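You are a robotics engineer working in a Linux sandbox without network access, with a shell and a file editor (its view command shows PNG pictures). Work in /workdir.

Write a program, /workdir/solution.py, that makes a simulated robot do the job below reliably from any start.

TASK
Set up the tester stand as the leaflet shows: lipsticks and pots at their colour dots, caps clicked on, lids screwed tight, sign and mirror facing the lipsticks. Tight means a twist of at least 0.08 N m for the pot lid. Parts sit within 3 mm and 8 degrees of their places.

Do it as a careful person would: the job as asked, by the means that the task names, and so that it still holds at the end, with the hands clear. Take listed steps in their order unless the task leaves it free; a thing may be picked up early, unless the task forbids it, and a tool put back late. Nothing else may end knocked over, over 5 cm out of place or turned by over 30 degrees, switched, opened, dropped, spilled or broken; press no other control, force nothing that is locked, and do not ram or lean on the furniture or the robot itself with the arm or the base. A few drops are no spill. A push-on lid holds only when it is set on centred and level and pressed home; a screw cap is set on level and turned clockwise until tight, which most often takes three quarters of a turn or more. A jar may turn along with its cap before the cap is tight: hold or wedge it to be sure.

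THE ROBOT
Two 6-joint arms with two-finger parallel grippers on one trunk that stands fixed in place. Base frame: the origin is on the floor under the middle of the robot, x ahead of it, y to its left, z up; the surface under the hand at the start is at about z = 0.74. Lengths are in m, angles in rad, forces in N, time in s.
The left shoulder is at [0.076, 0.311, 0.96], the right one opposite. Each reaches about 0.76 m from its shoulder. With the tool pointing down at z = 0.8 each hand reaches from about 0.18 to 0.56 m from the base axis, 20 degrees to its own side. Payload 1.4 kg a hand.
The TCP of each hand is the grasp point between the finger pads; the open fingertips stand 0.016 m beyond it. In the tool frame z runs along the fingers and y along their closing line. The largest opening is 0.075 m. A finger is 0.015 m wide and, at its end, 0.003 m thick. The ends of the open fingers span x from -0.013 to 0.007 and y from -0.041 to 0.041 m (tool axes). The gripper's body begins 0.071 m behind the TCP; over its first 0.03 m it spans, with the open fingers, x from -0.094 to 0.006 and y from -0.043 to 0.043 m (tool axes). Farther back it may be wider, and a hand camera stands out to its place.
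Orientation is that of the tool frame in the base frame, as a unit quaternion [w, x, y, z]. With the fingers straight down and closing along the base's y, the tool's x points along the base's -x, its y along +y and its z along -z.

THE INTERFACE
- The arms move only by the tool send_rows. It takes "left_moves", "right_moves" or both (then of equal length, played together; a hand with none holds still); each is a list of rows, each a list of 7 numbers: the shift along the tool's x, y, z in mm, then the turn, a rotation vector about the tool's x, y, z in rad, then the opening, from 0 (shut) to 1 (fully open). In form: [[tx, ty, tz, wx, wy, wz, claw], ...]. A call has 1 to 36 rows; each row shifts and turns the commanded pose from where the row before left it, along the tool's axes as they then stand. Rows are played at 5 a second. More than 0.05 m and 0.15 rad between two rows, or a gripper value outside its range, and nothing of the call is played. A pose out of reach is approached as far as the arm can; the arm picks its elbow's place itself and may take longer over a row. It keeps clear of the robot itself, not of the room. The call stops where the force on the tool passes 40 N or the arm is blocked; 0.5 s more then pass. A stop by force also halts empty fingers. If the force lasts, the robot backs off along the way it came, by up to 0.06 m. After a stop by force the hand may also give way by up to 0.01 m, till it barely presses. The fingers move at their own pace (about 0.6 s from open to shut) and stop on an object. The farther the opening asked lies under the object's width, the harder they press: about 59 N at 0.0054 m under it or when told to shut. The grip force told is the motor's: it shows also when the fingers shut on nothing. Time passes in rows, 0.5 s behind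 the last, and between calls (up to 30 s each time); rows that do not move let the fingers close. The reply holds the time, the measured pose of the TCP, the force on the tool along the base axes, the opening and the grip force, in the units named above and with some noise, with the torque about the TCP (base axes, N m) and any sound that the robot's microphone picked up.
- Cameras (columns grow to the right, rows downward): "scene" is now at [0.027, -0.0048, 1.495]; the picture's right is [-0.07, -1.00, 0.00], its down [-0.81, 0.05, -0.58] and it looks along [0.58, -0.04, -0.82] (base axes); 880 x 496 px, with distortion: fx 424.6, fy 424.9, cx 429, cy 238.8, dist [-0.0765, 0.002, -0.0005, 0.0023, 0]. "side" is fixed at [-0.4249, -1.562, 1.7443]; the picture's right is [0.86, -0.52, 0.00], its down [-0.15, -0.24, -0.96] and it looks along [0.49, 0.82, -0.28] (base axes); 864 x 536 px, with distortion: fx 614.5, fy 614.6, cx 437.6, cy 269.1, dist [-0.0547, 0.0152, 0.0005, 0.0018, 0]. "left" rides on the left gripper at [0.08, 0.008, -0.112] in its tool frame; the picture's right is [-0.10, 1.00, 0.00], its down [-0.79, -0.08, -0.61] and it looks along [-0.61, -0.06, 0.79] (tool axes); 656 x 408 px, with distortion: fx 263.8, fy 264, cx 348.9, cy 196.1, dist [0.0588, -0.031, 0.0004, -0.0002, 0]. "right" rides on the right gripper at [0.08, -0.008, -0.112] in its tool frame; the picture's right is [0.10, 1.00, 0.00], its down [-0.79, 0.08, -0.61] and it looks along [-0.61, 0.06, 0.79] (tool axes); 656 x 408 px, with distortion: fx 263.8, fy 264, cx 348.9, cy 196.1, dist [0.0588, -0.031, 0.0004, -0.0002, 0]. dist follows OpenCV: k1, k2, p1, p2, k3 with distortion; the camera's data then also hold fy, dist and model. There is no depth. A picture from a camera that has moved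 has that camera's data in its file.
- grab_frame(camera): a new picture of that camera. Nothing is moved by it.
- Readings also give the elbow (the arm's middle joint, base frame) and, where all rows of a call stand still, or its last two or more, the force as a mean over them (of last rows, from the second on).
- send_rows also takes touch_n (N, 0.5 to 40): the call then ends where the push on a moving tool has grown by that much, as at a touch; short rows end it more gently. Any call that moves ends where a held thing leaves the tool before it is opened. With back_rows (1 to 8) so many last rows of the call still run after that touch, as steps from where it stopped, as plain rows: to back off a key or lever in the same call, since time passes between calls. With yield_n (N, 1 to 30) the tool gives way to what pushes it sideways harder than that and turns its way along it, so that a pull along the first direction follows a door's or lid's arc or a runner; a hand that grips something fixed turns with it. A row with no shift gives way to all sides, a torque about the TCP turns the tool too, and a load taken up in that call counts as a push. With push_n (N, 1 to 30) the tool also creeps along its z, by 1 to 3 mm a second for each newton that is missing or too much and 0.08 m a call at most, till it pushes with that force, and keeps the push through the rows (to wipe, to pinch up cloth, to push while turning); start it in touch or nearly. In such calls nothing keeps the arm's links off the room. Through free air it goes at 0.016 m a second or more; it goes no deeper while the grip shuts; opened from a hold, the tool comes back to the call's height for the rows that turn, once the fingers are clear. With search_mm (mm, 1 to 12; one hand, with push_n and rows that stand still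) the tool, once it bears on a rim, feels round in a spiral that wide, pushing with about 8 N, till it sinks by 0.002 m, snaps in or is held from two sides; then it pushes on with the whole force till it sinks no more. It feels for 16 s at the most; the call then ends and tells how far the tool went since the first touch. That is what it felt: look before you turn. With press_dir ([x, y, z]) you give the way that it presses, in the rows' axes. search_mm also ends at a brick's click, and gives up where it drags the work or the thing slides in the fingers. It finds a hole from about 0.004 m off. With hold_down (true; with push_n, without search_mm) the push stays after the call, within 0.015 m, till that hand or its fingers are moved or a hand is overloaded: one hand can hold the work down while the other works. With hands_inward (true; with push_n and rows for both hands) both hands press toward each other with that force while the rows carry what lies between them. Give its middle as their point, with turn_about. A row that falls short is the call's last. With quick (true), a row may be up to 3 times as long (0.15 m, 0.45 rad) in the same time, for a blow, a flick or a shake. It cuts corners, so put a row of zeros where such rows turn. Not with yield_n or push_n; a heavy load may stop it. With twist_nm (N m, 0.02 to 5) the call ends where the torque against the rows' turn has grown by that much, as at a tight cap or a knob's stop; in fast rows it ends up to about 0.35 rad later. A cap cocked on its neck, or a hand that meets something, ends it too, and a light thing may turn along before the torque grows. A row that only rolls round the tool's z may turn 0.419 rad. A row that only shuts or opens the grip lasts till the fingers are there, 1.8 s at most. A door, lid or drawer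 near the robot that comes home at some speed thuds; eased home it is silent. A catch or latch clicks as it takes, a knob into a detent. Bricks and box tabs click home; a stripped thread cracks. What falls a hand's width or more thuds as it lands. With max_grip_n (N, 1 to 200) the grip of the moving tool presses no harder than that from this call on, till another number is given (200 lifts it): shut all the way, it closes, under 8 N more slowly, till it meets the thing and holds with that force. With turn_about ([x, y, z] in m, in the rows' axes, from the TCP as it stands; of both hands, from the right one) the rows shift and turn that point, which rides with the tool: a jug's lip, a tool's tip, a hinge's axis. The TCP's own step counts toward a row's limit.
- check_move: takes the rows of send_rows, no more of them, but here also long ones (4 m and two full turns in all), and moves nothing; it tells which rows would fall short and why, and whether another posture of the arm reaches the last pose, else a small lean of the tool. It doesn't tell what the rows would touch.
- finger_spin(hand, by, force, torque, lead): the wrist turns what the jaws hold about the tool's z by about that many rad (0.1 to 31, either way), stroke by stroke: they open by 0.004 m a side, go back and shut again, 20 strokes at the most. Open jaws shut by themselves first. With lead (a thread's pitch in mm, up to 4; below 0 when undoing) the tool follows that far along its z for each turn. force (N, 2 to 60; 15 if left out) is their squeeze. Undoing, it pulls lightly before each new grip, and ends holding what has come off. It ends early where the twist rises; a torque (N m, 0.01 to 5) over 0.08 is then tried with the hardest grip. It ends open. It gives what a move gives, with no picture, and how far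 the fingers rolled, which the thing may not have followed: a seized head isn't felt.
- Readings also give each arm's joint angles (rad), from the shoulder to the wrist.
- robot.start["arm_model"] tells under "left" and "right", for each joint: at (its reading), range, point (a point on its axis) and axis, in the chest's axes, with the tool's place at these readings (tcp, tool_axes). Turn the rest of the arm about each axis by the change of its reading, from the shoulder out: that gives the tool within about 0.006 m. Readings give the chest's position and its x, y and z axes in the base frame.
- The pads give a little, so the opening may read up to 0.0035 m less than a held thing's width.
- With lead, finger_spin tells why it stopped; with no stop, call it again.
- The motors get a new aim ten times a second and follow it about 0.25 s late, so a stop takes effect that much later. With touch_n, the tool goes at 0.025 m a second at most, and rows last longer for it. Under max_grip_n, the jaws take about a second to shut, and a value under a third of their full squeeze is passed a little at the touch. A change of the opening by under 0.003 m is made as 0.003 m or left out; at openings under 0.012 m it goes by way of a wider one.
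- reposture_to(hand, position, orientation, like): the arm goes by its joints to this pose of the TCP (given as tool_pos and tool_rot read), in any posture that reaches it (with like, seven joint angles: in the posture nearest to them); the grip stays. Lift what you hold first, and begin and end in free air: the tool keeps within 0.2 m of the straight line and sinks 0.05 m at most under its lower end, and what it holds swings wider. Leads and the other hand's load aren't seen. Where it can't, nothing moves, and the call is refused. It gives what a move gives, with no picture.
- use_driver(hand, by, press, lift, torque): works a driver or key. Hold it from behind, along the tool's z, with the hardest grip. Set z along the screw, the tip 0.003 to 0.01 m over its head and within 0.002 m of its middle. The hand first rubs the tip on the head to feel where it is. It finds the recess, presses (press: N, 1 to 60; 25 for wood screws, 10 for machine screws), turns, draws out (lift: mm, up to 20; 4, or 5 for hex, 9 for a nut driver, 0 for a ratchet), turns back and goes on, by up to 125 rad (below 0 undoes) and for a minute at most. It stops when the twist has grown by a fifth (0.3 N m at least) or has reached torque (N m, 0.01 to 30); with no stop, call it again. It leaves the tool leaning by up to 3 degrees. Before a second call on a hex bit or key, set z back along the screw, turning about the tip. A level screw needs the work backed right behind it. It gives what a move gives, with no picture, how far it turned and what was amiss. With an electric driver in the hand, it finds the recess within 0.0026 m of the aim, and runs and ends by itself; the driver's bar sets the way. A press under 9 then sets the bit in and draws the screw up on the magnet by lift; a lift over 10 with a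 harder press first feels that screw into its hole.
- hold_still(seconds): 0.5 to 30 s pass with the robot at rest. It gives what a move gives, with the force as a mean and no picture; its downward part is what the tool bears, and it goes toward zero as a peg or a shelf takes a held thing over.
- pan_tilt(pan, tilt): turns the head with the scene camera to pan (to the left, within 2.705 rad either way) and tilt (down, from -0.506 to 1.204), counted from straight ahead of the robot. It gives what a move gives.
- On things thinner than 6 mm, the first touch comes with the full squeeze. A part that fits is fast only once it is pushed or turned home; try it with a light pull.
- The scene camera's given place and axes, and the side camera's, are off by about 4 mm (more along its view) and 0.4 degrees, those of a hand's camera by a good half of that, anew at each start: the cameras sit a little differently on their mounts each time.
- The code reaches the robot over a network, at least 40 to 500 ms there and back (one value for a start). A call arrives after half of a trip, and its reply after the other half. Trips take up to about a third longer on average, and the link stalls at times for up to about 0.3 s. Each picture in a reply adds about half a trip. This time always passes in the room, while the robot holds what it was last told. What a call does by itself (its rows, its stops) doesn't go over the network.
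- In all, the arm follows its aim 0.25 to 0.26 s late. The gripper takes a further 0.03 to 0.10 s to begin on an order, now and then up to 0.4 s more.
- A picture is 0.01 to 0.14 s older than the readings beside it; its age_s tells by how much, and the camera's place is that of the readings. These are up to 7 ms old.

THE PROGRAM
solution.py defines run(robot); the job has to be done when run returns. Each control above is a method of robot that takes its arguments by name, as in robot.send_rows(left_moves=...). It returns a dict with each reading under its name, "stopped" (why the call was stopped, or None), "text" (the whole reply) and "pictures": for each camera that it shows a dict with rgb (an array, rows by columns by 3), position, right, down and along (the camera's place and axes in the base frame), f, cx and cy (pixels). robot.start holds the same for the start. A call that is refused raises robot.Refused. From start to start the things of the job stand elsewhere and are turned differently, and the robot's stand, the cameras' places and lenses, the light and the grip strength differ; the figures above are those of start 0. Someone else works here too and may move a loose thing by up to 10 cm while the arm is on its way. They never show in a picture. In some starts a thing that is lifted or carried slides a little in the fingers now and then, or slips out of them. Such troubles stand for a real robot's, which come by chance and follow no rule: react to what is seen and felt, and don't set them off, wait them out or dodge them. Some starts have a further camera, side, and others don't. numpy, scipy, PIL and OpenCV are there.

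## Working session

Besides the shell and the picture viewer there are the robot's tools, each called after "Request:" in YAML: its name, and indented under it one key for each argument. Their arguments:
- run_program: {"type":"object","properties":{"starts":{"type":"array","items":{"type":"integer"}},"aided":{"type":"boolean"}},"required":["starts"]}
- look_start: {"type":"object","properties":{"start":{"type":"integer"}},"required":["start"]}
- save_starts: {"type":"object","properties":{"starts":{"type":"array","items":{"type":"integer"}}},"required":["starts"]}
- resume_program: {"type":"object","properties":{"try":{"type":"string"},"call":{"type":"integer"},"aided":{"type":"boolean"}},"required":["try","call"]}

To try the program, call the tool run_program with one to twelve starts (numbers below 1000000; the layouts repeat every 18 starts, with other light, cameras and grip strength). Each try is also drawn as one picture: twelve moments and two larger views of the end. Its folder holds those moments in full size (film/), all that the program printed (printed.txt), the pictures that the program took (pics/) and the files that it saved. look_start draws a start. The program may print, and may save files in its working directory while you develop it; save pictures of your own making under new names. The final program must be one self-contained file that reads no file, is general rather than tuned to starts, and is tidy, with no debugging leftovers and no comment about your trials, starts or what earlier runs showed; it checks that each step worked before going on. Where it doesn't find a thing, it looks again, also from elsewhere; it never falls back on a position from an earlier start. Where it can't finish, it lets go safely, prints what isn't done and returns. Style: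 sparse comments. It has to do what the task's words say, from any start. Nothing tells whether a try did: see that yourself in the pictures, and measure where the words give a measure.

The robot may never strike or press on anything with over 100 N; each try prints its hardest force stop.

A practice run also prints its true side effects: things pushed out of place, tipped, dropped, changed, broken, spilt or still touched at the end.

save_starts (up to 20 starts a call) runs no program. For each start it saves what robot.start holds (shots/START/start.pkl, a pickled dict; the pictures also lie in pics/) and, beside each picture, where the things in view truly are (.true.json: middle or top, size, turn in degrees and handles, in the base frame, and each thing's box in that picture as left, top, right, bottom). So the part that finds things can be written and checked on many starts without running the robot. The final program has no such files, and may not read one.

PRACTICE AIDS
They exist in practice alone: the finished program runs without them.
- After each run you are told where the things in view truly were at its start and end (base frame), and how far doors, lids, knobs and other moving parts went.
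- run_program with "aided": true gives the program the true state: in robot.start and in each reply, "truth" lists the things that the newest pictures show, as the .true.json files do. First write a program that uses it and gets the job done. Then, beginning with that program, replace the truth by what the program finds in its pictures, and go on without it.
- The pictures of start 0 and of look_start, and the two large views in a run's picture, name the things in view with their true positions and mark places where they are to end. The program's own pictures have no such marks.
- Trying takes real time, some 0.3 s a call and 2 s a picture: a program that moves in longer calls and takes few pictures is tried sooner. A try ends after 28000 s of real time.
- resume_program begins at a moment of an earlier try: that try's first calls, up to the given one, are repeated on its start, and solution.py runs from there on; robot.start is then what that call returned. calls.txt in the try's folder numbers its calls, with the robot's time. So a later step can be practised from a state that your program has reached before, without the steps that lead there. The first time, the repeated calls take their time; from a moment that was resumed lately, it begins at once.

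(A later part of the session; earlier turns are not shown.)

```bash
cd /workdir; cat src/l_fit.py src/e_search.py
```

```text
# ---------------------------------------------------------------- seating parts

STROKE = 3.6


class Mouth:
    """Where a point of a held part's foot first meets its seat, and the tool's poses about that place (in mm)."""

    def __init__(self, job, arm, seat, spin, point=np.zeros(3)):
        self.job, self.arm, self.point = job, arm, frame(point)
        self.rim = seat.T @ upright(0, 0, seat.depth, spin) @ self.point
        self.T = job.table.stand @ self.rim

    def look(self):
        self.T = self.job.see_stand(self.job.see_hold(self.arm) if self.arm.held else self.arm.look()) @ self.rim

    def at(self, up, aside=np.zeros(3), turn=np.zeros(3)):
        return frame(self.T[:3, 3] + (aside + up * EZ) * MM, rot(turn) @ self.T[:3, :3]) @ inv(self.arm.hold @ self.point)

    def offset(self):
        return (self.arm.pose() @ self.arm.hold @ self.point - self.T)[:3, 3] / MM

    def height(self):
        return self.offset()[2]

    def aside(self):
        return norm(self.offset()[:2])

    def report(self, tag):
        print("   ", tag, self.offset().round(1), (rotvec((self.arm.pose() @ self.arm.hold)[:3, :3] @ self.T[:3, :3].T) * 1e3).round(0), self.arm.force, self.arm.width)


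class Fitter(Hands):
    def reach(self, arm, seat):
        """How many mm the held part goes in before the fingers have to let go."""
        return min(seat.depth, apply(inv(arm.hold), hand_points(round(arm.width, 3)))[:, 2].min() - 2.5 * MM) / MM

    def tipping(self, arm, seat, spin, tried):
        """The seat's mouth, the side toward which the held part is best tipped over it, and that turn."""
        obstacles, width, options = self.table.obstacles(arm.held), round(arm.width, 3), []
        for more, quarters, share in itertools.product((0, 0.8, -0.8, 1.6, -1.6) if arm.held.shape.round else (0,), (0, 2, 1, -1), (1, 0.6, 0.3)):
            mouth = Mouth(self, arm, seat, spin + more)
            bearing = heading(arm.base - mouth.T[:3, 3])
            if not arm.held.shape.round:
                bearing -= wrap(bearing - heading(mouth.T[:3, 0]) - np.pi / 4, np.pi / 2)
            side = rot((bearing + quarters * np.pi / 2) * EZ)[:, 0]
            tip = np.cross(EZ, side) * min(0.2, 0.005 / width) * share
            poses = mouth.at(-6, turn=tip), mouth.at(10, turn=tip), mouth.at(-6)
            if all(arm.joints(T) is not None for T in poses):
                q = arm.joints(poses[0])
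                gap = min(clearance(apply(poses[0], hand_points(width)), obstacles, 0.007), arm.room(q) - 0.015,
                          clearance(apply(poses[2], hand_points(width + 0.009)), obstacles, 0.007) + 0.003)
                cost = 0.1 * (quarters != 0) + 0.1 * (quarters % 2) + 0.15 * abs(more) + 0.15 * sum(side @ other > 0.9 for other in tried)
                options.append((cost - share - 150 * gap + 3 * max(0.9 - q[2], 0), mouth, side, tip))
        return min(options, key=lambda option: option[0])[1:] if options else (Mouth(self, arm, seat, spin), EX, np.zeros(3))

    def insert(self, arm, seat, spin):
        """Dips the foot's low edge into the seat, shoves it against the wall there, and rights the part as it sinks."""
        tried, width = [], arm.width / MM
        for short, vigour in ((3.5, 0.85), (3.5, 1.3), (0.27 * width, 0.85), (2, 1.3), (0.2 * width, 1.3)):
            mouth, side, tip = self.tipping(arm, seat, spin, tried)
            print("    tip", norm(tip).round(2), side.round(1), round(heading(mouth.rim[:3, 0]) - spin, 1))
            self.travel(arm, mouth.at(18, -short * side, tip))
            mouth.look()
            arm.move([mouth.at(7, -short * side, tip)], CREEP, learn=True)
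            arm.move([mouth.at(-2, -short * side, tip)], CREEP)
            mouth.report("touch")
            if 4.5 < mouth.height() < 14:
                print("NOTE slid")
                slid = (1 - mouth.height()) * MM * arm.pose()[2, :3] * (1, 0, 1)
                arm.hold, arm.grasped = shifted(arm.hold, slid), shifted(arm.grasped, slid)
            touched = mouth.height()
            shove, down = arm.wrist_step(vigour * arm.width * side), arm.nearest(mouth.at(-1, turn=tip)) - arm.nearest(mouth.at(0, turn=tip))
            bearing = arm.command + np.clip(0.5 - touched, 0, 2.5) * down
            arm.send([bearing + a * shove + b * down
                      for a, b in ((0, 0), (0.4, 0), (0.7, 0), (1, 0), (1, 0), (1, 2), (1, 4), (1, 4), (0.5, 4), (0.2, 4))])
            mouth.report("shoved")
            if mouth.height() < np.clip(touched, 0.8, 4.5) - 2.5 and mouth.aside() < 8:
                reach = self.reach(arm, seat)
                arm.move([mouth.at(-min(8, reach), turn=tip / 2), mouth.at(-reach - 0.5)], CREEP)
                mouth.report("end")
                if mouth.height() < (-6 if tried else -0.6 * reach) and mouth.aside() < 6:
                    return
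            print("RETRY")
            tried.append(side)
            arm.move([shifted(arm.pose(), (12 - min(mouth.height(), 0)) * MM * EZ)], SLOW)
        raise Setback("the %s does not go in" % seat.kind.name)

    def slot_in(self, arm, seat, spin):
        """Lands one corner of the plate on the rail, shoves it into the slot and to the slot's end, and lowers the rest."""
        half, end = seat.kind.shape.size[0] / 2, np.sign(arm.hold[0, 0])
        mouth = Mouth(self, arm, seat, spin, end * half * EX)
        along, side = end * mouth.T[:3, 0], -self.table.stand[:3, 1]
        dip, tip = np.cross(EZ, along) * 0.006 / half, np.cross(EZ, side) * 0.22
        for short, onward in ((3, 5), (4, 7), (2, 9), (5.5, 7), (1, 11), (4, 9)):
            self.travel(arm, mouth.at(25, -35 * side))
            mouth.look()
            self.see_plate(arm)
            aside = -short * side - 5 * along
            arm.line(mouth.at(20, aside, dip + tip))
            mouth.look()
            arm.move([mouth.at(9, aside, dip + tip)], CREEP, learn=True)
            mouth.report("hover")
            arm.move([mouth.at(-7, aside, dip + tip)], CREEP)
            mouth.report("touch")
            shove = arm.wrist_step(0.012 * side)
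            for up, turn, share in ((-7, dip + tip, 1), (-9, dip + tip / 2, 0.7), (-11, dip, 0.3), (-11, dip, 0)):
                arm.drive([arm.nearest(mouth.at(up, -5 * along, turn)) + share * shove], CREEP)
                mouth.report("shoved")
            if mouth.height() < -5.5 and abs(mouth.offset() @ side) < 5.5:
                shove = arm.wrist_step(onward * MM * along)
                for up, turn in ((-12, dip), (-14, dip / 2), (-16, 0 * dip)):
                    arm.drive([arm.nearest(mouth.at(up, turn=turn)) + shove], CREEP)
                    mouth.report("end")
                arm.move([mouth.at(-seat.depth / MM - 4)], CREEP)
                mouth.report("home")
                if (arm.pose() @ arm.hold - mouth.T)[2, 3] < -0.012 and mouth.height() < -12 and abs(mouth.offset() @ side) < 5.5:
                    return
            print("RETRY")
            arm.line(shifted(arm.pose(), 0.03 * EZ), CREEP)
        raise Setback("the %s does not go in" % seat.kind.name)

    def wound_back(self, arm, seat):
        """The mouth of a lid's seat, turned so that the wrist has a whole stroke before it."""
        mouths = [Mouth(self, arm, seat, spin) for spin in np.arange(0, 2 * np.pi, 0.05)]
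        return min(mouths, key=lambda mouth: 9 if (q := arm.joints(mouth.at(0))) is None else abs(arm.side * q[5] + STROKE / 2))

    def start_thread(self, arm, seat, spin):
        """Sets the lid on its pot and turns it for one stroke, in which it has to sink."""
        mouth, turns = self.wound_back(arm, seat), np.linspace(0.3, STROKE, 12)
        for _ in range(4):
            self.travel(arm, mouth.at(20))
            mouth.look()
            arm.move([mouth.at(7)], CREEP, learn=True)
            mouth.look()
            arm.line(mouth.at(3), CREEP)
            mouth.report("hover")
            arm.move([mouth.at(-7)], CREEP)
            mouth.report("down")
            landed = mouth.height()
            arm.move([mouth.at(-7 - 0.45 * turn, turn=-turn * EZ) for turn in turns], SLOW)
            mouth.report("turned")
            if mouth.height() < -1.8 or mouth.height() < min(landed, 6) - 1 and mouth.aside() < 2.5:
                return
            print("RETRY")
            arm.move([mouth.at(landed - 2, turn=-turn * EZ) for turn in (*turns[::-1], -0.1)], SLOW)
        raise Setback("the lid does not find its thread")

    def tighten(self, arm, seat):
        """Turns the lid on, stroke by stroke, until the wrist trails by what a twist of some 0.2 N m takes."""
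        arm.hold = inv(Grasp(*LIDS.holds[0], pointing(0, 0)).square)
        mouth = self.wound_back(arm, seat)
        for _ in range(5):
            arm.opening = 0.05
            self.travel(arm, mouth.at(20))
            mouth.look()
            arm.move([mouth.at(5, turn=0.02 * EZ)], SLOW)
            friction = arm.side * (arm.q - arm.command)[5]
            arm.line(mouth.at(-3.5))
            turn = strain = 0
            if abs(arm.grip(0, 30) - LID.size[0]) < 1.8 * MM:
                mouth.report("gripped")
                while turn < STROKE and strain < 0.03:
                    turn += 0.25 if strain < 0.016 else 0.1
                    arm.move([mouth.at(-4.5, turn=-turn * EZ)], SLOW)
                    strain = max(strain - 0.004, arm.side * (arm.command - arm.q)[5] - friction)
                    if strain > 0.017: print("      ", round(turn, 2), round(strain * 1e3), arm.reply[arm.name + "_wrist_torque"][2], mouth.offset().round(1))
            print("    stroke", turn, round(friction * 1e3), round(strain * 1e3), arm.width)
            gone = arm.width < 0.031
            self.release(arm, 0.05)
            if gone:
                self.table.sitter(seat).seat = None
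                raise Setback("the lid is not on its pot")
            if strain >= 0.03:
                return
        raise Setback("the lid does not get tight")

    def press_on(self, arm, seat, spin):
        """Threads the cap over the stick and its tube, and pushes until it is heard to snap."""
        mouth, snaps = Mouth(self, arm, seat, spin), arm.snaps
        for _ in range(4):
            self.travel(arm, mouth.at(22))
            mouth.look()
            arm.move([mouth.at(8)], CREEP, learn=True)
            mouth.look()
            for depth in (14, 27, 36, 43):
                arm.line(mouth.at(-depth), CREEP)
                mouth.report(depth)
                if mouth.height() > 9 - depth:
                    break
            if mouth.height() < -26:
                arm.grip(0)
                for force in (10, 16, 20, 24, 28):
                    if arm.snaps == snaps:
                        arm.push(-force * EZ)
                        mouth.report(force)
                if arm.snaps > snaps:
                    return
            print("RETRY")
            arm.line(mouth.at(10), CREEP)
        raise Setback("the cap does not snap on")


# ---------------------------------------------------------------- finding things

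RESTING, LEANING, PERCHED = range(3)


def lattice(reach, step, dimensions=2):
    line = np.arange(-round(reach / step), round(reach / step) + 1) * step
    return np.array([p + (0,) * (3 - dimensions) for p in itertools.product(line, repeat=dimensions)])


def posed(shape, centre, R):
    return frame(centre - R @ shape.middle, R)


def find_fixture(view, shape, around, reach, lean=0.0, turns=(0,)):
    """Pose of a large thing that stands on the table, about square to the robot."""
    centre, yaw = np.r_[around[:2], 0], -np.pi / 2
    for step, turns in ((0.008, turns), (0.004, (-0.02, 0, 0.02)), (0.002, (-0.01, 0, 0.01)), (0.001, (0,))):
        options = []
        for turn in turns:
            R = rot((yaw + turn) * EZ) @ rot(-lean * EX)
            centres = lattice(reach, step) + (*centre[:2], TABLE + shape.height(R))
            scores = shape.score([view], R, centres, step / 2)
            options.append((scores.max(), centres[scores.argmax()], yaw + turn, R))
        score, centre, yaw, R = max(options, key=lambda option: option[0])
        reach = 2 * step
    return posed(shape, centre, R), score


def find_mats(view):
    floor = Floor(6 * MM)
    image = likeness(PAINT["mat"], sample(view.rgb, floor.pixels(view, TABLE)))
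    guesses = [next(floor.best(image, framed(0.125, 0.11, 0.02), 0.15, [0], floor.xy[..., 1] * side < -0.08))
               for side in (-1, 1)]
    return [find_fixture(view, MAT, guess[1:3], 0.016, turns=(-0.08, -0.04, 0, 0.04, 0.08))[0] for guess in guesses]


def level(mats, points):
    """Height of the table or the mat under the points."""
    on = [(np.abs(apply(inv(mat), points)[..., :2]) < MAT.size[:2] / 2 + 2 * MM).all(-1) for mat in mats]
    return TABLE + MAT.size[2] * np.any(on, 0)


def clue_map(views, floor, paint, height):
    """Where, at this height over the table, the views agree on the paint."""
    total, count = 0.3 * np.log(0.08), 0.3
    for view in views:
        uv = floor.pixels(view, TABLE + height)
        rgb, free = sample(view.rgb, uv), np.float32(sample(view.free, uv))
        image = likeness(PAINT[paint], rgb)
        if paint == "clear":
            share = cv2.GaussianBlur(free, (0, 0), 4) + 0.001
            around = [cv2.GaussianBlur(channel * free, (0, 0), 4) / share for channel in tone(rgb)]
            image = np.maximum(sheen(tone(rgb), around), 0)
        weight = cv2.GaussianBlur(free, (0, 0), 1.3) / (1 + (norm(floor.xy - view.T[:2, 3]) / (view.T[2, 3] - TABLE)) ** 4)
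        total, count = total + weight * np.log(cv2.GaussianBlur(image * free, (0, 0), 1.3) + 0.08), count + weight
    return np.exp(total / count) - 0.08


def likely_spots(views, clue, obstacles, count, perched):
    """The likeliest places of a thing of one paint, at one of some heights, with a second paint close by."""
    (paint, heights, partner), floor = clue, Floor(4 * MM, x=(0.16, 0.8))
    heights = np.arange(0.01, 0.075, 0.012) if perched else heights
    score = np.array([clue_map(views, floor, paint, height) for height in heights])
    if partner:
        close = np.max([clue_map(views, floor, partner, height) for height in (0.02, *heights[2:])], 0)
        score *= cv2.dilate(close, np.ones((11, 11))) + 0.02
    points = np.dstack([floor.xy, np.full(score.shape[1:], TABLE + 0.018)])
    for obstacle in obstacles:
        score *= distances(points, obstacle) > 0.003
    for _ in range(count):
        k, i, j = np.unravel_index(score.argmax(), score.shape)
        yield np.r_[floor.xy[i, j], TABLE + heights[k]]
        score[:, norm(floor.xy - floor.xy[i, j]) < 0.022] = 0


def best_views(views, point, count):
    around = point + lattice(0.02, 0.02)
    merit = [view.sees(around).mean() ** 2 * view.f[0] / (norm(point - view.T[:3, 3]) + 0.15)
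             * ((point - view.T[:3, 3]) @ view.T[:3, 2] > 0.05) for view in views]
    return [views[i] for i in np.argsort(merit)[::-1][:count] if merit[i] > 0]


def attitude(bearing, tilt, spin=0.0):
    return rot(bearing * EZ) @ rot(tilt * EY) @ rot(spin * EZ)


def levelled(shape, R):
    """The attitude nearest to R in which the shape stands or lies flat."""
    ways = [R[:, 2], unit(EZ - R[2, 2] * R[:, 2])] if shape.round else R.T
    way = max((sign * way for way in ways for sign in (1, -1)), key=lambda way: way[2])
    return rot(unit(np.cross(way, EZ)) * np.arccos(min(way[2], 1))) @ R


def climb(shape, views, mats, centre, R, step, freedom):
    """Improves the place and the attitude of a thing; its score pays a toll for its freedom."""
    def best(R, reach):
        centres = centre + lattice(reach, step, 2 + (freedom == PERCHED))
        centres[:, 2] = np.maximum(centres[:, 2] * (freedom == PERCHED), level(mats, centre) + shape.height(R))
        scores = shape.score(views, R, centres, step / 2)
        return scores.max(), centres[scores.argmax()], R

    score, centre, R = best(R, 2 * step)
    turns = (not shape.round or abs(R[2, 2]) < 0.9999, freedom > RESTING, freedom == PERCHED, freedom == PERCHED and not shape.round)
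    for k, sign in itertools.product(np.flatnonzero(turns), (-1, 1)):
        across = unit(np.cross(EZ, R[:, 2]) + 1e-6 * EY)
        axis = (EZ, across, np.cross(across, R[:, 2]), R[:, 2])[k]
        for _ in range(4):
            option = best(rot(sign * axis * step * 50) @ R, step)
            if option[0] < score + 0.002:
                break
            score, centre, R = option
    return score - 0.04 * freedom, centre, R, freedom


def search(shape, views, mats, centre, tilts, perched=False):
    """The score and the pose of the shape near the centre: on the table with one of the tilts, or perched in any way."""
    views, options = best_views(views, centre, 5), []
    if not views:
        return 0.0, None
    for tilt in range(0, 181, 30) if perched else tilts:
        spins = [0] if shape.round else range(0, 90, 15) if tilt % 180 == 0 else (0, 30, 60) if perched else [0]
        for bearing, spin in itertools.product(range(0, 360, 30) if tilt % 180 else [0], spins):
            R = attitude(*np.radians((bearing, tilt, spin)))
            centres = centre + (lattice(0.015, 0.005, 3) if perched else lattice(0.02, 0.004 if tilt % 180 else 0.003))
            centres[:, 2] = np.maximum(centres[:, 2] * perched, level(mats, centres) + shape.height(R))
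            scores = shape.score(views[:3], R, centres, 0.002)
            options.append((scores.max(), centres[scores.argmax()], R, PERCHED if perched else LEANING if tilt % 90 else RESTING))
    ranked = sorted(options[1:], key=lambda option: -option[0])
    options = [climb(shape, views, mats, centre, R, 0.002, freedom) for _, centre, R, freedom in options[:1] + ranked[:3 + 3 * perched]]
    _, centre, R, freedom = max(options, key=lambda option: option[0])
    score, centre, R, _ = climb(shape, views, mats, centre, R, 0.001, freedom)
    if isinstance(shape, Clear):
        score *= min(max(view.f[0] / norm(centre - view.T[:3, 3]) for view in views) / 850, 1)
    return score, posed(shape, centre, R)


def find_plate(shape, views, around, reach):
    centre, yaw = apply(around, shape.middle), heading(around[:3, 0])
    views = best_views(views, centre, 4)
    for step, turn in ((0.003, 0.06), (0.001, 0.02)):
        centres = centre + lattice(reach, step)
        scores = np.array([shape.score(views, rot((yaw + k * turn) * EZ), centres, step / 3) for k in (-1, 0, 1)])
        k, i = np.unravel_index(scores.argmax(), scores.shape)
        centre, yaw, reach = centres[i], yaw + (k - 1) * turn, step
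    return scores.max(), posed(shape, centre, rot(yaw * EZ))


def find_held_plate(shape, view, prior, pinch):
    """A held plate is seen edge on: its lower near corner ends a dark strip, and its upper one begins a bluer strip."""
    end, light = np.sign(apply(inv(prior), view.T[:3, 3])[0]) * shape.size[0] / 2, np.log(smoothed(view) + 10)
    corners = np.array([(end, 0, 0), (end, 0, shape.size[2]), (end / 2, 0, shape.size[2])]) - pinch[:3, 3]
    shifts, steps, options = np.arange(-16, 16, 0.4)[:, None] * MM * EX, np.array([1.5, 3, 6])[:, None, None], []
    for roll, turn in itertools.product(np.arange(-0.04, 0.041, 0.01), np.arange(-0.3, 0.3, 0.008)):
        T = prior @ pinch @ twist((0, 0, 0, roll, turn, 0))
        low, high, top = view.project(apply(T, corners[:, None] + shifts))
        down, along = unit(low - high) * steps, unit(top - high) * steps
        tip = (sample(light, low + down) - sample(light, low - down))[..., 1].mean(0)
        edge = (sample(light, high + along) - sample(light, high + down))[..., 2].mean(0)
        strip = ((high - low) * unit(top - high)).sum(1) > 15
        scores = strip * (tip + 0.7 * np.minimum(edge, 0.9)) - 4 * norm(shifts) - 0.3 * abs(turn) - abs(roll)
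        options.append((scores.max(), T @ frame(shifts[scores.argmax()]) @ inv(pinch)))
    print("held plate", round(max(option[0] for option in options), 2))
    return max(options, key=lambda option: option[0])[1]


def fit_shape(shape, view, prior, axes, shift, turn, slope=(0, 0)):
    """The pose near the prior that the view shows, and its score. Shift and turn tell how freely the shape may
    move along and about the axes; as it moves, it rises by the slope."""
    shifts = np.array(list(itertools.product(*(np.arange(-8, 8.1) * MM if s > 0.0015 else [0] for s in shift)))) @ axes.T
    shifts[:, 2] += shifts[:, :2] @ slope
    freest, centre, options = np.argmax(turn), apply(prior, shape.middle), []
    for angle in np.arange(-3, 4) * 0.05 if turn[freest] > 0.02 else [0]:
        R = rot(axes[:, freest] * angle) @ prior[:3, :3]
        scores = shape.score([view], R, centre + shifts) - 5 * norm(shifts) - 0.3 * abs(angle)
        options.append((scores.max(), posed(shape, centre + shifts[scores.argmax()], R)))
    T = max(options, key=lambda option: option[0])[1]
    if isinstance(shape, Clear):
        return T, shape.score([view], T[:3, :3], apply(T, shape.middle[None]))[0]
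    edges, paints = shape.outline(apply(inv(T), view.T[:3, 3]))
    edges = np.c_[edges, paints][view.sees(apply(T, edges[:, :3])) & (paints >= 0)]
    if len(edges) < 10:
        return prior, 0.0
    edges[:, :3] -= shape.middle
    ways = np.kron(np.eye(2), prior[:3, :3].T @ axes)
    stiffness = ways @ firmness(np.r_[shift, turn]) @ ways.T + np.diag([0] * 5 + [1e8 * shape.round])
    middle = frame(shape.middle)
    T = fit_edges([(view, edges)], T @ middle, prior @ middle, stiffness, (2.5, 2, 1.5, 1.5))[0] @ inv(middle)
    return T, shape.score([view], T[:3, :3], apply(T, shape.middle[None]), 0.0005)[0]
```

```bash
cd /workdir; cat src/e_parts.py src/i_plan.py src/j_stand.py
```

```text
# ---------------------------------------------------------------- colours and shapes

PAINTS = {
    "red": [(150, 25, 35), (85, 24, 22)], "orange": [(200, 102, 45), (145, 75, 38)],
    "pink": [(195, 110, 150), (130, 68, 80)], "purple": [(82, 36, 98), (46, 24, 46)],
    "brown": [(100, 54, 34), (66, 42, 30)], "green": [(85, 122, 88)], "yellow": [(165, 145, 68)],
    "blue": [(75, 108, 148)], "gold": [(130, 90, 30), (75, 58, 25)],
    "copper": [(112, 70, 58), (70, 48, 46), (175, 125, 115), (42, 28, 26), (88, 54, 31), (138, 86, 58)],
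    "swab": [(125, 120, 115), (200, 198, 195), (80, 75, 68)],
    "white": [(215, 218, 220)], "mat": [(80, 87, 94)], "wood": [(175, 155, 124)], "card": [(112, 98, 72)],
    "black": [(22, 22, 22), (44, 40, 35)], "rose": [(135, 95, 110)], "clear": [], "frost": [], "open": []}
PAINT = {name: i for i, name in enumerate(PAINTS)}


def paint_table():
    """For each paint and each colour of 32 x 32 x 32, how likely the colour shows that paint."""
    def features(rgb):
        r, g, b = np.log(np.asarray(rgb) + 12.0)
        return (r - b) / 2 ** 0.5 + 1j * (r + b - 2 * g) / 6 ** 0.5, (r + g + b) / 3

    chroma, light = features(np.indices((32, 32, 32)).reshape(3, -1) * 8 + 3.5)
    table = np.zeros((len(PAINTS), len(light)), np.float32)
    for row, tones in zip(table, PAINTS.values()):
        for tone, level in map(features, tones):
            off = (chroma - tone) * np.exp(-1j * np.angle(tone))
            along, across = 0.05 + 0.2 * abs(tone), 0.035 + 0.07 * abs(tone)
            far = (off.real / along) ** 2 + (off.imag / across) ** 2 + ((light - level) / 0.4) ** 2
            row += np.exp(-far / 2) / (along * across) ** 0.5
    weight = np.where(np.arange(len(table)) < PAINT["white"], 0.2, 1)[:, None]
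    weight[PAINT["swab"]] = 0.01
    return np.float32(table / (table * (1 - weight) + (table * weight).sum(0) + 0.3))


PAINT_TABLE = paint_table()


def likeness(paint, rgb):
    coarse = (rgb >> 3).astype(np.int32)
    return PAINT_TABLE[paint, coarse[..., 0] << 10 | coarse[..., 1] << 5 | coarse[..., 2]]


def tone(rgb):
    """Lightness and warmth of colours."""
    red, green, blue = np.moveaxis(rgb + np.float32(5), -1, 0)
    return np.log(green), (red - blue) / (red + blue)


def sheen(inside, outside):
    """How much one tone looks like the other seen through clear plastic: greyer on wood, lighter elsewhere."""
    (light, warm), (light_out, warm_out) = inside, outside
    greyer = np.clip((warm_out - warm) / 0.06, -1, 1) * (light > light_out - 0.3)
    lighter = np.clip((light - light_out) / 0.14, -1, 1) * (warm < np.maximum(warm_out, 0) + 0.03)
    return np.where(warm_out > 0.1, greyer, lighter)


def seen_mean(values, free):
    return (values * free).sum(1) / (free.sum(1) + 2)


CIRCLE = np.array([(np.cos(a), np.sin(a)) for a in np.arange(48) * np.pi / 24])


def oblong(x, y):
    return np.array([(x, y), (-x, y), (-x, -y), (x, -y)], float)


class Shape:
    """Bodies that are each an outline swept along a profile of (scale, z in mm, paint from there on)."""

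    def __init__(self, *bodies):
        self.bodies, seams, spots = [], [], []
        for outline, profile in bodies:
            scale, z = np.array([row[:2] for row in profile], float).T
            paints = [PAINT[row[2]] for row in profile[:-1]]
            self.bodies.append((outline, scale * MM, z * MM + np.arange(len(z)) * 1e-9))
            corner = np.dstack([outline * scale[:, None, None], np.tile(z[:, None], len(outline))]) * MM
            onward = np.roll(corner, -1, 1)
            middle = (corner[1:] + corner[:-1] + onward[1:] + onward[:-1]) / 4
            normal = unit(np.cross(onward[1:] - corner[:-1], corner[1:] - onward[:-1]))
            flat = len(outline) == 4
            for i, j in np.ndindex(middle.shape[:2]):
                lines = [(corner[i, j], corner[i + 1, j], (i, j - 1))]
                if i and (flat or j % 3 == 0):
                    lines.append((corner[i, j], onward[i, j], (i - 1, j)))
                for a, b, other in lines:
                    sharp = normal[i, j] @ normal[other] < 0.8 or paints[i] != paints[other[0]]
                    faces = [np.r_[unit(middle[f] - (a + b) / 2), normal[f], paints[f[0]]] for f in ((i, j), other)]
                    count = int(min(norm(b - a) / (3.5 * MM) + 1, 14))
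                    seams += [np.r_[a + (b - a) * (k + 0.5) / count, unit(b - a), sharp, *faces] for k in range(count)]
                if norm(corner[i + 1, j] - corner[i, j]) > 2.5 * MM and (flat or j % 4 == 0):
                    for s, t in itertools.product((0.2, 0.5, 0.8) if flat else (0.5,), (0.3, 0.7)):
                        low, high = corner[i:i + 2, j] * (1 - s) + onward[i:i + 2, j] * s
                        spots.append(np.r_[low + (high - low) * t, normal[i, j], paints[i]])
        self.seams, self.spots = np.array(seams), np.array(spots)
        self.size = np.abs(self.seams[:, :3]).max(0) * (2, 2, 1)
        self.middle = self.size * EZ / 2
        self.round = all(len(outline) > 4 for outline, _ in bodies)
        self.hull = self.seams[ConvexHull(self.seams[:, :3]).vertices, :3]

    @functools.cache
    def sunk(self, depth):
        """The shape as it shows with its foot hidden this deep."""
        shape = copy.copy(self)
        shape.seams, shape.spots = self.seams[self.seams[:, 2] > depth], self.spots[self.spots[:, 2] > depth]
        return shape

    def shaded(self, points, eye):
        """Whether the shape itself lies between the points and the eye."""
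        path = points[:, None] + unit(eye - points)[:, None] * (1.6 ** np.arange(9) * MM)[:, None]
        inside = False
        for outline, scale, z in self.bodies:
            out = norm(path[..., :2]) if len(outline) > 4 else (np.abs(path[..., :2]) / outline[0]).max(-1)
            inside |= (out < 0.97 * np.interp(path[..., 2], z, scale, 0, 0)).any(1)
        return inside

    def outline(self, eye):
        """The edges that show from the eye, and the paint inside each (-1 for a mere crease)."""
        s = self.seams
        first, second = (np.einsum("ij,ij->i", eye - s[:, :3], s[:, k:k + 3]) > 0 for k in (10, 17))
        keep = (first ^ second) | (first & second & (s[:, 6] > 0))
        s, first, second = s[keep], first[keep], second[keep]
        inside = np.where(first[:, None], s[:, 7:14], s[:, 14:21])
        paint = np.where(first & second & (s[:, 13] == s[:, 20]), -1, inside[:, 6])
        inward = inside[:, :3] - 0.3 * inside[:, 3:6] * (first ^ second)[:, None]
        keep = ~self.shaded(s[:, :3], eye)
        return np.c_[s[:, :6], inward][keep], paint[keep].astype(int)

    @functools.cache
    def template(self, direction, distance):
        eye = self.middle + unit(np.array(direction, float)) * 1.3 ** distance
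        edges, inner = self.outline(eye)
        painted = (inner >= 0) & (inner != PAINT["open"])
        edges, inner = edges[painted], inner[painted]
        spots = self.spots[(unit(eye - self.spots[:, :3]) * self.spots[:, 3:6]).sum(1) > 0.4]
        spots = spots[~self.shaded(spots[:, :3], eye) & (spots[:, 6] < PAINT["clear"])]
        spots, few = spots[::len(spots) // 24 + 1], slice(None, None, len(edges) // 56 + 1)
        return edges[few], inner[few], spots[:, :3], spots[:, 6].astype(int)

    def match(self, view, R, centres, blur):
        """For the shape's middle at each of the centres: how well the view agrees, and the share of it in sight."""
        eye = (view.T[:3, 3] - centres.mean(0)) @ R
        if self.round:
            R, eye = R @ rot(heading(eye) * EZ), np.array([np.hypot(eye[0], eye[1]), 0, eye[2]])
        edges, inner, spots, paints = self.template(tuple(np.round(unit(eye) * 16)), round(np.log(norm(eye)) / 0.262))
        feet = centres - R @ self.middle
        gap = image_edges(view, edges, frame(feet.mean(0), R))[1] * (1.1 + blur * view.f[0] / norm(eye))
        uv = view.project(np.vstack([edges[:, :3], spots]) @ R.T + feet[:, None])
        uv, on = uv[:, :len(edges)], uv[:, len(edges):]
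        free = sample(view.free, uv)
        score = seen_mean(self.rim(view, inner, uv, gap), free)
        if len(spots):
            score = 0.6 * score + 0.4 * seen_mean(likeness(paints, sample(view.rgb, on)), sample(view.free, on))
        return score, free.mean(1)

    def rim(self, view, paints, uv, gap):
        inside, outside = sample(view.rgb, uv + gap), sample(view.rgb, uv - gap)
        contrast = np.minimum(norm(inside - np.float32(outside)) / 140, 0.35)
        return 0.65 * (likeness(paints, inside) - likeness(paints, outside)) + contrast

    def score(self, views, R, centres, blur=0.0):
        scores, shares = np.array([self.match(view, R, centres, blur) for view in views]).transpose(1, 0, 2)
        return (scores * shares).sum(0) / (shares.sum(0) + 0.1)

    def height(self, R):
        """How high the middle is when the shape rests on a level surface."""
        return ((self.middle - self.hull) @ R[2]).max()


class Clear(Shape):
    """A clear tube with a frosted top and a gold ring that shows through it."""

    def outline(self, eye):
        edges, paints = super().outline(eye)
        ring = round_edge((0, 0, 1.2), 9.3, 1, 16)
        keep = (paints != PAINT["open"]) | (edges[:, 2] < 1 * MM)
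        return np.vstack([edges[keep], ring]), np.r_[paints[keep], [PAINT["gold"]] * len(ring)]

    def rim(self, view, paints, uv, gap):
        tones = [tone(sample(view.rgb, uv + k * gap)) for k in (-2, -0.7, 0, 0.7, 2)]
        warm = np.array([warmth for _, warmth in tones])
        ring = np.clip((warm[1:4].max(0) - (warm[0] + warm[4]) / 2) / 0.06 - 0.3, -0.3, 1)
        return np.where(paints == PAINT["gold"], ring, sheen(tone(sample(view.rgb, uv + gap)), tone(sample(view.rgb, uv - gap))))


class Plate(Shape):
    """A plate with a coloured border whose lower edge is hidden in a slot."""

    def __init__(self, width, paint):
        super().__init__(slab(width, 4, 100, paint))
        self.spots = self.spots[:0]

    def outline(self, eye):
        edges, paints = super().outline(eye)
        keep = (edges[:, 2] > 1 * MM) | (np.abs(edges[:, 4]) > 0.9)
        return edges[keep], paints[keep]


def slab(x, y, z, paint):
    return oblong(x / 2, y / 2), [(0, 0, paint), (1, 0, paint), (1, z, paint), (0, z)]


def lipstick(shade):
    return Shape((CIRCLE, [(0, 0, shade), (7.8, 0, shade), (9.3, 1.5, shade), (9.3, 26.6, "gold"), (9.4, 29, shade),
                           (9.3, 30, "open"), (7.4, 30, "gold"), (7.4, 48, "open"), (5.7, 48, shade), (5.7, 60, shade),
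                           (4.85, 64.5, shade), (2, 68, shade), (0, 68)]))


def pot(shade):
    return Shape(slab(35.6, 35.6, 27, shade), (CIRCLE, [(14.8, 27, shade), (13.6, 34.6, shade), (12.4, 35.6, "white"), (0, 35.6)]))


LID = Shape((CIRCLE, [(0, 0, "gold"), (17.4, 0, "gold"), (17.3, 12, "gold"), (15.8, 13.4, "gold"), (0, 13.4)]))
CUP = Shape((CIRCLE, [(0, 0, "copper"), (16.5, 0, "copper"), (16.5, 50, "copper"), (11, 50, "open"),
                      (12, 62, "swab"), (13, 67, "swab"), (0, 69)]))
CAP = Clear((CIRCLE, [(0, 0, "open"), (10, 0, "open"), (10, 2.4, "clear"), (10, 43, "frost"), (0, 43)]))
SIGN, MIRROR = Plate(150, "rose"), Plate(80, "black")
MAT, BIN = Shape(slab(220, 250, 6, "mat")), Shape(slab(210, 280, 90, "card"))
LEAFLET, STAND = Shape(slab(420, 4, 300, "white")), Shape(slab(280, 150, 32, "white"))


# ---------------------------------------------------------------- choosing grasps

SPINS = np.radians(np.arange(0, 360, 10))


class Grasp:
    """The tool's pose on a part when it closes (G), and once the pads have turned the part square to them."""

    def __init__(self, height, width, R, cost=0.0, skew=np.zeros(3), depth=6, aside=np.zeros(3)):
        lower = max(depth * -R[2, 2] + 6 * abs(R[2, 0]) - 6, 0)
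        self.pad = (height + lower) * MM * EZ + aside
        self.square = frame(self.pad - R[:, 2] * (16 - depth) * MM, R)
        self.G = frame(self.pad, rot(skew)) @ frame(-self.pad) @ self.square
        self.height, self.width, self.cost, self.skew = height * MM, width * MM, cost, norm(skew)
        self.opening = round(self.width + 0.014 + 0.02 * self.skew, 3)
        self.key = (height, width, *R[2].round(2))


def side_grasps(kind, holds, leans):
    for (height, width), lean in itertools.product(holds, np.radians(leans)):
        for spin in SPINS[::9] if 35 < width < 36 else SPINS:
            yield height, width, rot(spin * EZ) @ pointing(0, lean), 0.1 * kind.holds.index((height, width))


def edge_grasps(ways):
    """The same grasps with the front edge of the pads, for a part that stands against a wall."""
    for height, width, axes, cost in ways:
        yield height, width, axes, cost + 0.3, np.zeros(3), 6, -3.5 * MM * axes[:, 0]


def cramped_grasps(kind, R):
    """Grasps on a lying part that are shallow or askew, and those from end to end."""
    leans = [*range(-140, -39, 10), *range(40, 141, 10)]
    ends = [(kind.shape.size[2] / MM / 2, kind.shape.size[2] / MM, rot(spin * EZ) @ rot(np.pi / 2 * EY) @ rot(roll * EZ), 0.3)
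            for spin in SPINS for roll in (np.pi / 2, -np.pi / 2)] if kind is CAPS else []
    for height, width, axes, cost in [*side_grasps(kind, kind.holds, leans), *ends]:
        if R[2] @ axes[:, 2] < -0.54 and abs(R[2] @ axes[:, 1]) < 0.4:
            for skew, depth in itertools.product((0, -0.2, 0.2) + (-0.45, 0.45) * bool(width < 40), (6, 3.5)):
                yield height, width, axes, cost + 1.5 * abs(skew) + 0.1 * (6 - depth), R[2] * skew, depth
                if width > 40 and depth < 6:
                    yield height, width, axes, cost + 1.5 * abs(skew) + 0.8, R[2] * skew, depth, R[2] * 0.005


def plate_grasps(kind):
    """A plate is pinched near enough to one end for the camera to see it; at a slant if an upright hand falls short."""
    for lean, spin, slant in itertools.product(np.radians(range(-10, 11, 5)), (0, np.pi), np.radians(range(-32, 33, 2))):
        aside = -np.cos(spin) * max(kind.shape.size[0] / 2 - 0.055, 0)
        yield 87, 4, rot(spin * EZ) @ pointing(0, lean), 4 * abs(slant) + 2 * abs(lean), slant * EX, 6, aside * EX


def way_out(T):
    return unit(EZ - T[:3, 2])


def awkwardness(arm, T):
    """What a pose costs for its lean, its roll and its nearness to the joints' ends; None if out of reach."""
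    q = arm.joints(T) if T[2, 2] < -0.54 else None
    if q is None or arm.joints(shifted(T, 0.018 * EZ)) is None:
        return None
    margin = min((q - Q_LOW).min(), (Q_HIGH - q).min())
    return (np.arccos(min(-T[2, 2], 1)) + 0.15 * abs(q[5]) + 0.1 * abs(q[4] - np.pi / 2) + 4 * max(0.08 - margin, 0)
            + max(1.05 - q[2], 0) + 3 * max(0.8 - q[2], 0))


class Planner:
    """Finds a grasp that works where a part lies and where it is to go."""

    def __init__(self, table, arm, part):
        self.table, self.arm, self.part, self.kind = table, arm, part, part.kind
        self.obstacles = table.obstacles(part)

    def tightness(self, T, opening, obstacles):
        """What a pose and the way to it cost for want of room; None if the hand does not fit."""
        points = apply(T, hand_points(opening))
        over = points[:, 2] - level(self.table.mats, points)
        if over.min() < 1.5 * MM or over[hand_points(opening)[:, 2] < -0.02].min() < 6 * MM:
            return None
        gap = 0.009
        for back in (0, 0.012, 0.028, 0.05):
            gap = min(gap, clearance(points + way_out(T) * back, obstacles, 0.009))
            if gap < self.table.margin:
                return None
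        q, over = self.arm.joints(T), self.arm.joints(shifted(T, 0.07 * EZ))
        room = min(self.arm.room(q), self.arm.room(q if over is None else over))
        if room < 0.015 or clearance(apply(self.arm.model(np.r_[q[:5], 0], 0), WRIST_POINTS), obstacles) < 0.012:
            return None
        return 14000 * (0.009 - gap) ** 2 + 25 * (0.05 - room) + 1.2 * self.table.failed_at(T)

    def landing(self, grasp, goals, obstacles):
        """The cost and the pose of the best of the goals for a part held in this way."""
        options = [(awkwardness(self.arm, goal @ grasp.square), goal) for goal in goals]
        best = None
        for cost, goal in sorted((pair for pair in options if pair[0] is not None), key=lambda pair: pair[0])[:14]:
            if best and best[0] < cost + 0.05:
                break
            tight = self.tightness(goal @ grasp.square, round(grasp.width + 0.009, 3), obstacles)
            if tight is not None and (not best or cost + tight < best[0]):
                best = cost + tight, goal
        return best

    def transfer(self, T, ways, goals, obstacles):
        """The cheapest of cost, grasp and goal for the part at T; goals gives the poses to try for a grasp."""
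        grasps = [Grasp(*way) for way in ways if T[2, :3] @ way[2][:, 2] < -0.54]
        options = [(awkwardness(self.arm, T @ grasp.G), grasp) for grasp in grasps]
        options = sorted(((cost + grasp.cost, grasp) for cost, grasp in options if cost is not None), key=lambda pair: pair[0])
        best, landings = None, {}
        for cost, grasp in options:
            key = grasp.key, self.kind in HOLDERS and grasp.square[1, 1] > 0
            if best and best[0] < cost + min(landing[0] for landing in landings.values() if landing) + 0.05:
                break
            if landings.get(key, True) is None:
                continue
            tight = self.tightness(T @ grasp.G, grasp.opening, self.obstacles)
            if tight is None or tight > 0.3:
                narrow = self.tightness(T @ grasp.G, round(grasp.opening - 0.006, 3), self.obstacles)
                if narrow is not None and (tight is None or narrow + 0.2 < tight):
                    tight, grasp.opening = narrow + 0.2, round(grasp.opening - 0.006, 3)
            if tight is None:
                continue
            if T is self.part.T:
                tight += 0.6 * (1 - self.table.in_sight(self.part, (T @ grasp.G @ self.arm.mount)[:3, 3]))
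            if key not in landings:
                landings[key] = self.landing(grasp, goals(grasp), obstacles)
            if landings[key] and (not best or cost + tight + landings[key][0] < best[0]):
                best = cost + tight + landings[key][0], grasp
        landing = best and self.landing(best[1], goals(best[1]), obstacles)
        return landing and (*best, landing[1])

    def to_seat(self, seat):
        kind = self.kind
        spins = [0] if kind in HOLDERS else SPINS[::2] if kind.shape.round else SPINS[::9]
        ways = plate_grasps(kind) if kind in HOLDERS else side_grasps(kind, kind.holds[:1], range(-kind.lean, kind.lean + 1, 5))
        beneath = seat.beneath and self.table.sitter(seat.beneath)

        def goals(grasp):
            return [self.table.stand @ seat.T @ upright(0, 0, seat.depth - seat.reach(grasp), spin) for spin in spins]

        return self.transfer(self.part.T, ways, goals, self.table.obstacles(self.part, beneath))

    def free_spots(self):
        spots = [np.array([x, -self.arm.side * y, TABLE]) for x in (0.35, 0.31, 0.39, 0.27) for y in (0.3, 0.25, 0.35, 0.2, 0.41)]
        obstacles = self.obstacles + [solid(mat, MAT.size) for mat in self.table.mats]
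        return sorted(spots, key=lambda p: -round(clearance(p[None] + 0.005 * EZ, obstacles, 0.075), 2))[:3]

    def to_upright(self, T):
        goals = [upright(*p, spin) for p in self.free_spots() for spin in SPINS[::2]]
        ways = list(side_grasps(self.kind, self.kind.holds, range(-20 if T[2, 2] > 0.9 else -50, 56, 5)))
        ways += list(edge_grasps(ways)) if self.table.margin < 0 and T is self.part.T else []
        return self.transfer(T, ways, lambda grasp: goals, self.obstacles)

    def lying_poses(self):
        """Poses in which the part may be laid down near the robot, and whether it can be stood up from there."""
        shape, known = self.kind.shape, self.table.handy
        for spot, turn in itertools.product(self.free_spots(), (120, -120, 180, 100, -100, 145, -145, 60, -60, 25, -25)):
            R = attitude(heading(spot - self.arm.base) + np.radians(turn), np.pi / 2)
            T, key = posed(shape, spot + shape.height(R) * EZ, R), (*shape.size, *spot, turn)
            if key not in known:
                known[key] = abs(turn) > 90 and bool(self.to_upright(T))
            yield T, known[key]

    def to_lying(self):
        plain = list(side_grasps(self.kind, self.kind.holds, [*range(-140, -49, 10), *range(50, 141, 10)]))
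        for wanted, ways in itertools.product((True, False), (plain, list(cramped_grasps(self.kind, self.part.T[:3, :3])))):
            poses = [T for T, handy in self.lying_poses() if handy == wanted]
            found = self.transfer(self.part.T, ways, lambda grasp: [T @ upright(0, 0, 0, -heading(grasp.square[:3, 2])) for T in poses],
                                  self.obstacles)
            if found:
                return found[0] + 1.5 * (not wanted), *found[1:]
        return None

    def plan(self, seat):
        """The next move of the part toward its seat: cost, grasp, goal, and whether that is the seat."""
        found = self.to_seat(seat)
        if found:
            return *found, True
        if self.kind not in HOLDERS:
            found = self.to_upright(self.part.T)
            if self.part.T[2, 2] < 0.9 and (not found or found[0] > 2.6):
                lying = self.to_lying()
                found = lying if not found or lying and lying[0] < found[0] and self.part.T[0, 3] > 0.42 else found
        return found and (found[0] + 1, *found[1:], False)
# ---------------------------------------------------------------- bringing the stand near

STAND_RIM = box_edge(-140, 140, -75, 75, 16, 1, 24, 12)[:, :3]


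def work_place(table):
    """Where both arms reach every seat from above: near the robot, with the lipsticks in front."""
    obstacles = [solid(mat, MAT.size + 0.02 * EZ) for mat in table.mats] + [part.solid() for part in table.parts]
    places = [upright(x, y, TABLE, -np.pi / 2) for x in (0.333, 0.32) for y in np.arange(-0.07, 0.015, 0.01)]
    return min(places, key=lambda T: norm(T[:2, 3] - (0.333, -0.04)) - 4 * clearance(apply(T, STAND_RIM), obstacles, 0.018))


def stand_grips():
    """Cost, tool pose in the stand's frame, opening and width of the grips across the pockets' walls."""
    for tilt in np.radians((0, 10, 20, 30)):
        ways = [(0, -2, 0, azimuth, 0.046, 0.0264) for azimuth in (np.pi / 2, -np.pi / 2)]
        ways += [(0.3, x, 2, azimuth, 0.058, 0.0462) for azimuth in (0, np.pi) for x in POCKETS[1:]]
        for cost, x, y, azimuth, opening, width in ways:
            R = pointing(azimuth, tilt)
            yield cost + tilt, frame(np.array([x, POCKET_Y + y, DECK + 4]) * MM - R[:, 2] * 0.015, R), opening, width


def stand_paths(start, goal):
    """Cost and poses of ways to the goal, or to a part of the turn toward it."""
    yaw, shift = heading(start[:3, 0]), (goal - start)[:2, 3]
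    turn = wrap(heading(goal[:3, 0]) - yaw)
    for turn in {turn, turn - np.sign(turn) * 2 * np.pi if abs(turn) > 2.6 else turn}:
        for share, late, aside, back in itertools.product((1, 0.75, 0.5), (0.2, 0.5, 0.75), (0, 0.6), (0, 0.04)):
            yield 2 * (1 - share) * abs(turn) + back, [
                upright(*start[:2, 3] + shift * np.clip([t / (0.4 + late / 2), (t - aside) / (1 - aside)], 0, 1)
                        - (back * np.sin(np.pi * t ** 2), 0), TABLE, yaw + share * turn * np.clip((t - late) / (1 - late), 0, 1))
                for t in np.linspace(0, 1, 11)]


def plan_shift(table, arm, goal):
    obstacles = table.fixed + [part.solid() for part in table.parts]
    mats = [solid(shifted(mat, 0.012 * EZ), MAT.size) for mat in table.mats]
    paths = [(cost + sum(20 * (0.02 - clearance(apply(T, STAND_RIM), obstacles, 0.02))
                         + 5 * (0.005 - clearance(apply(T, STAND_RIM), mats, 0.005)) for T in path[1:]), path)
             for cost, path in stand_paths(table.stand, goal)]
    best = None
    for cost, path in sorted(paths, key=lambda pair: pair[0]):
        for awkward, grip, opening, width in stand_grips():
            if best and best[0] <= cost + awkward:
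                continue
            if all(arm.joints(shifted(T @ grip, z * EZ)) is not None for T in path for z in (0, 0.03)):
                gap = min(clearance(apply(T @ grip, hand_points(opening)), obstacles, 0.02) for T in path[::2])
                if gap > 0.006 and (not best or cost + awkward + 50 * (0.02 - gap) < best[0]):
                    best = cost + awkward + 50 * (0.02 - gap), arm, path, grip, opening, width
    return best
```

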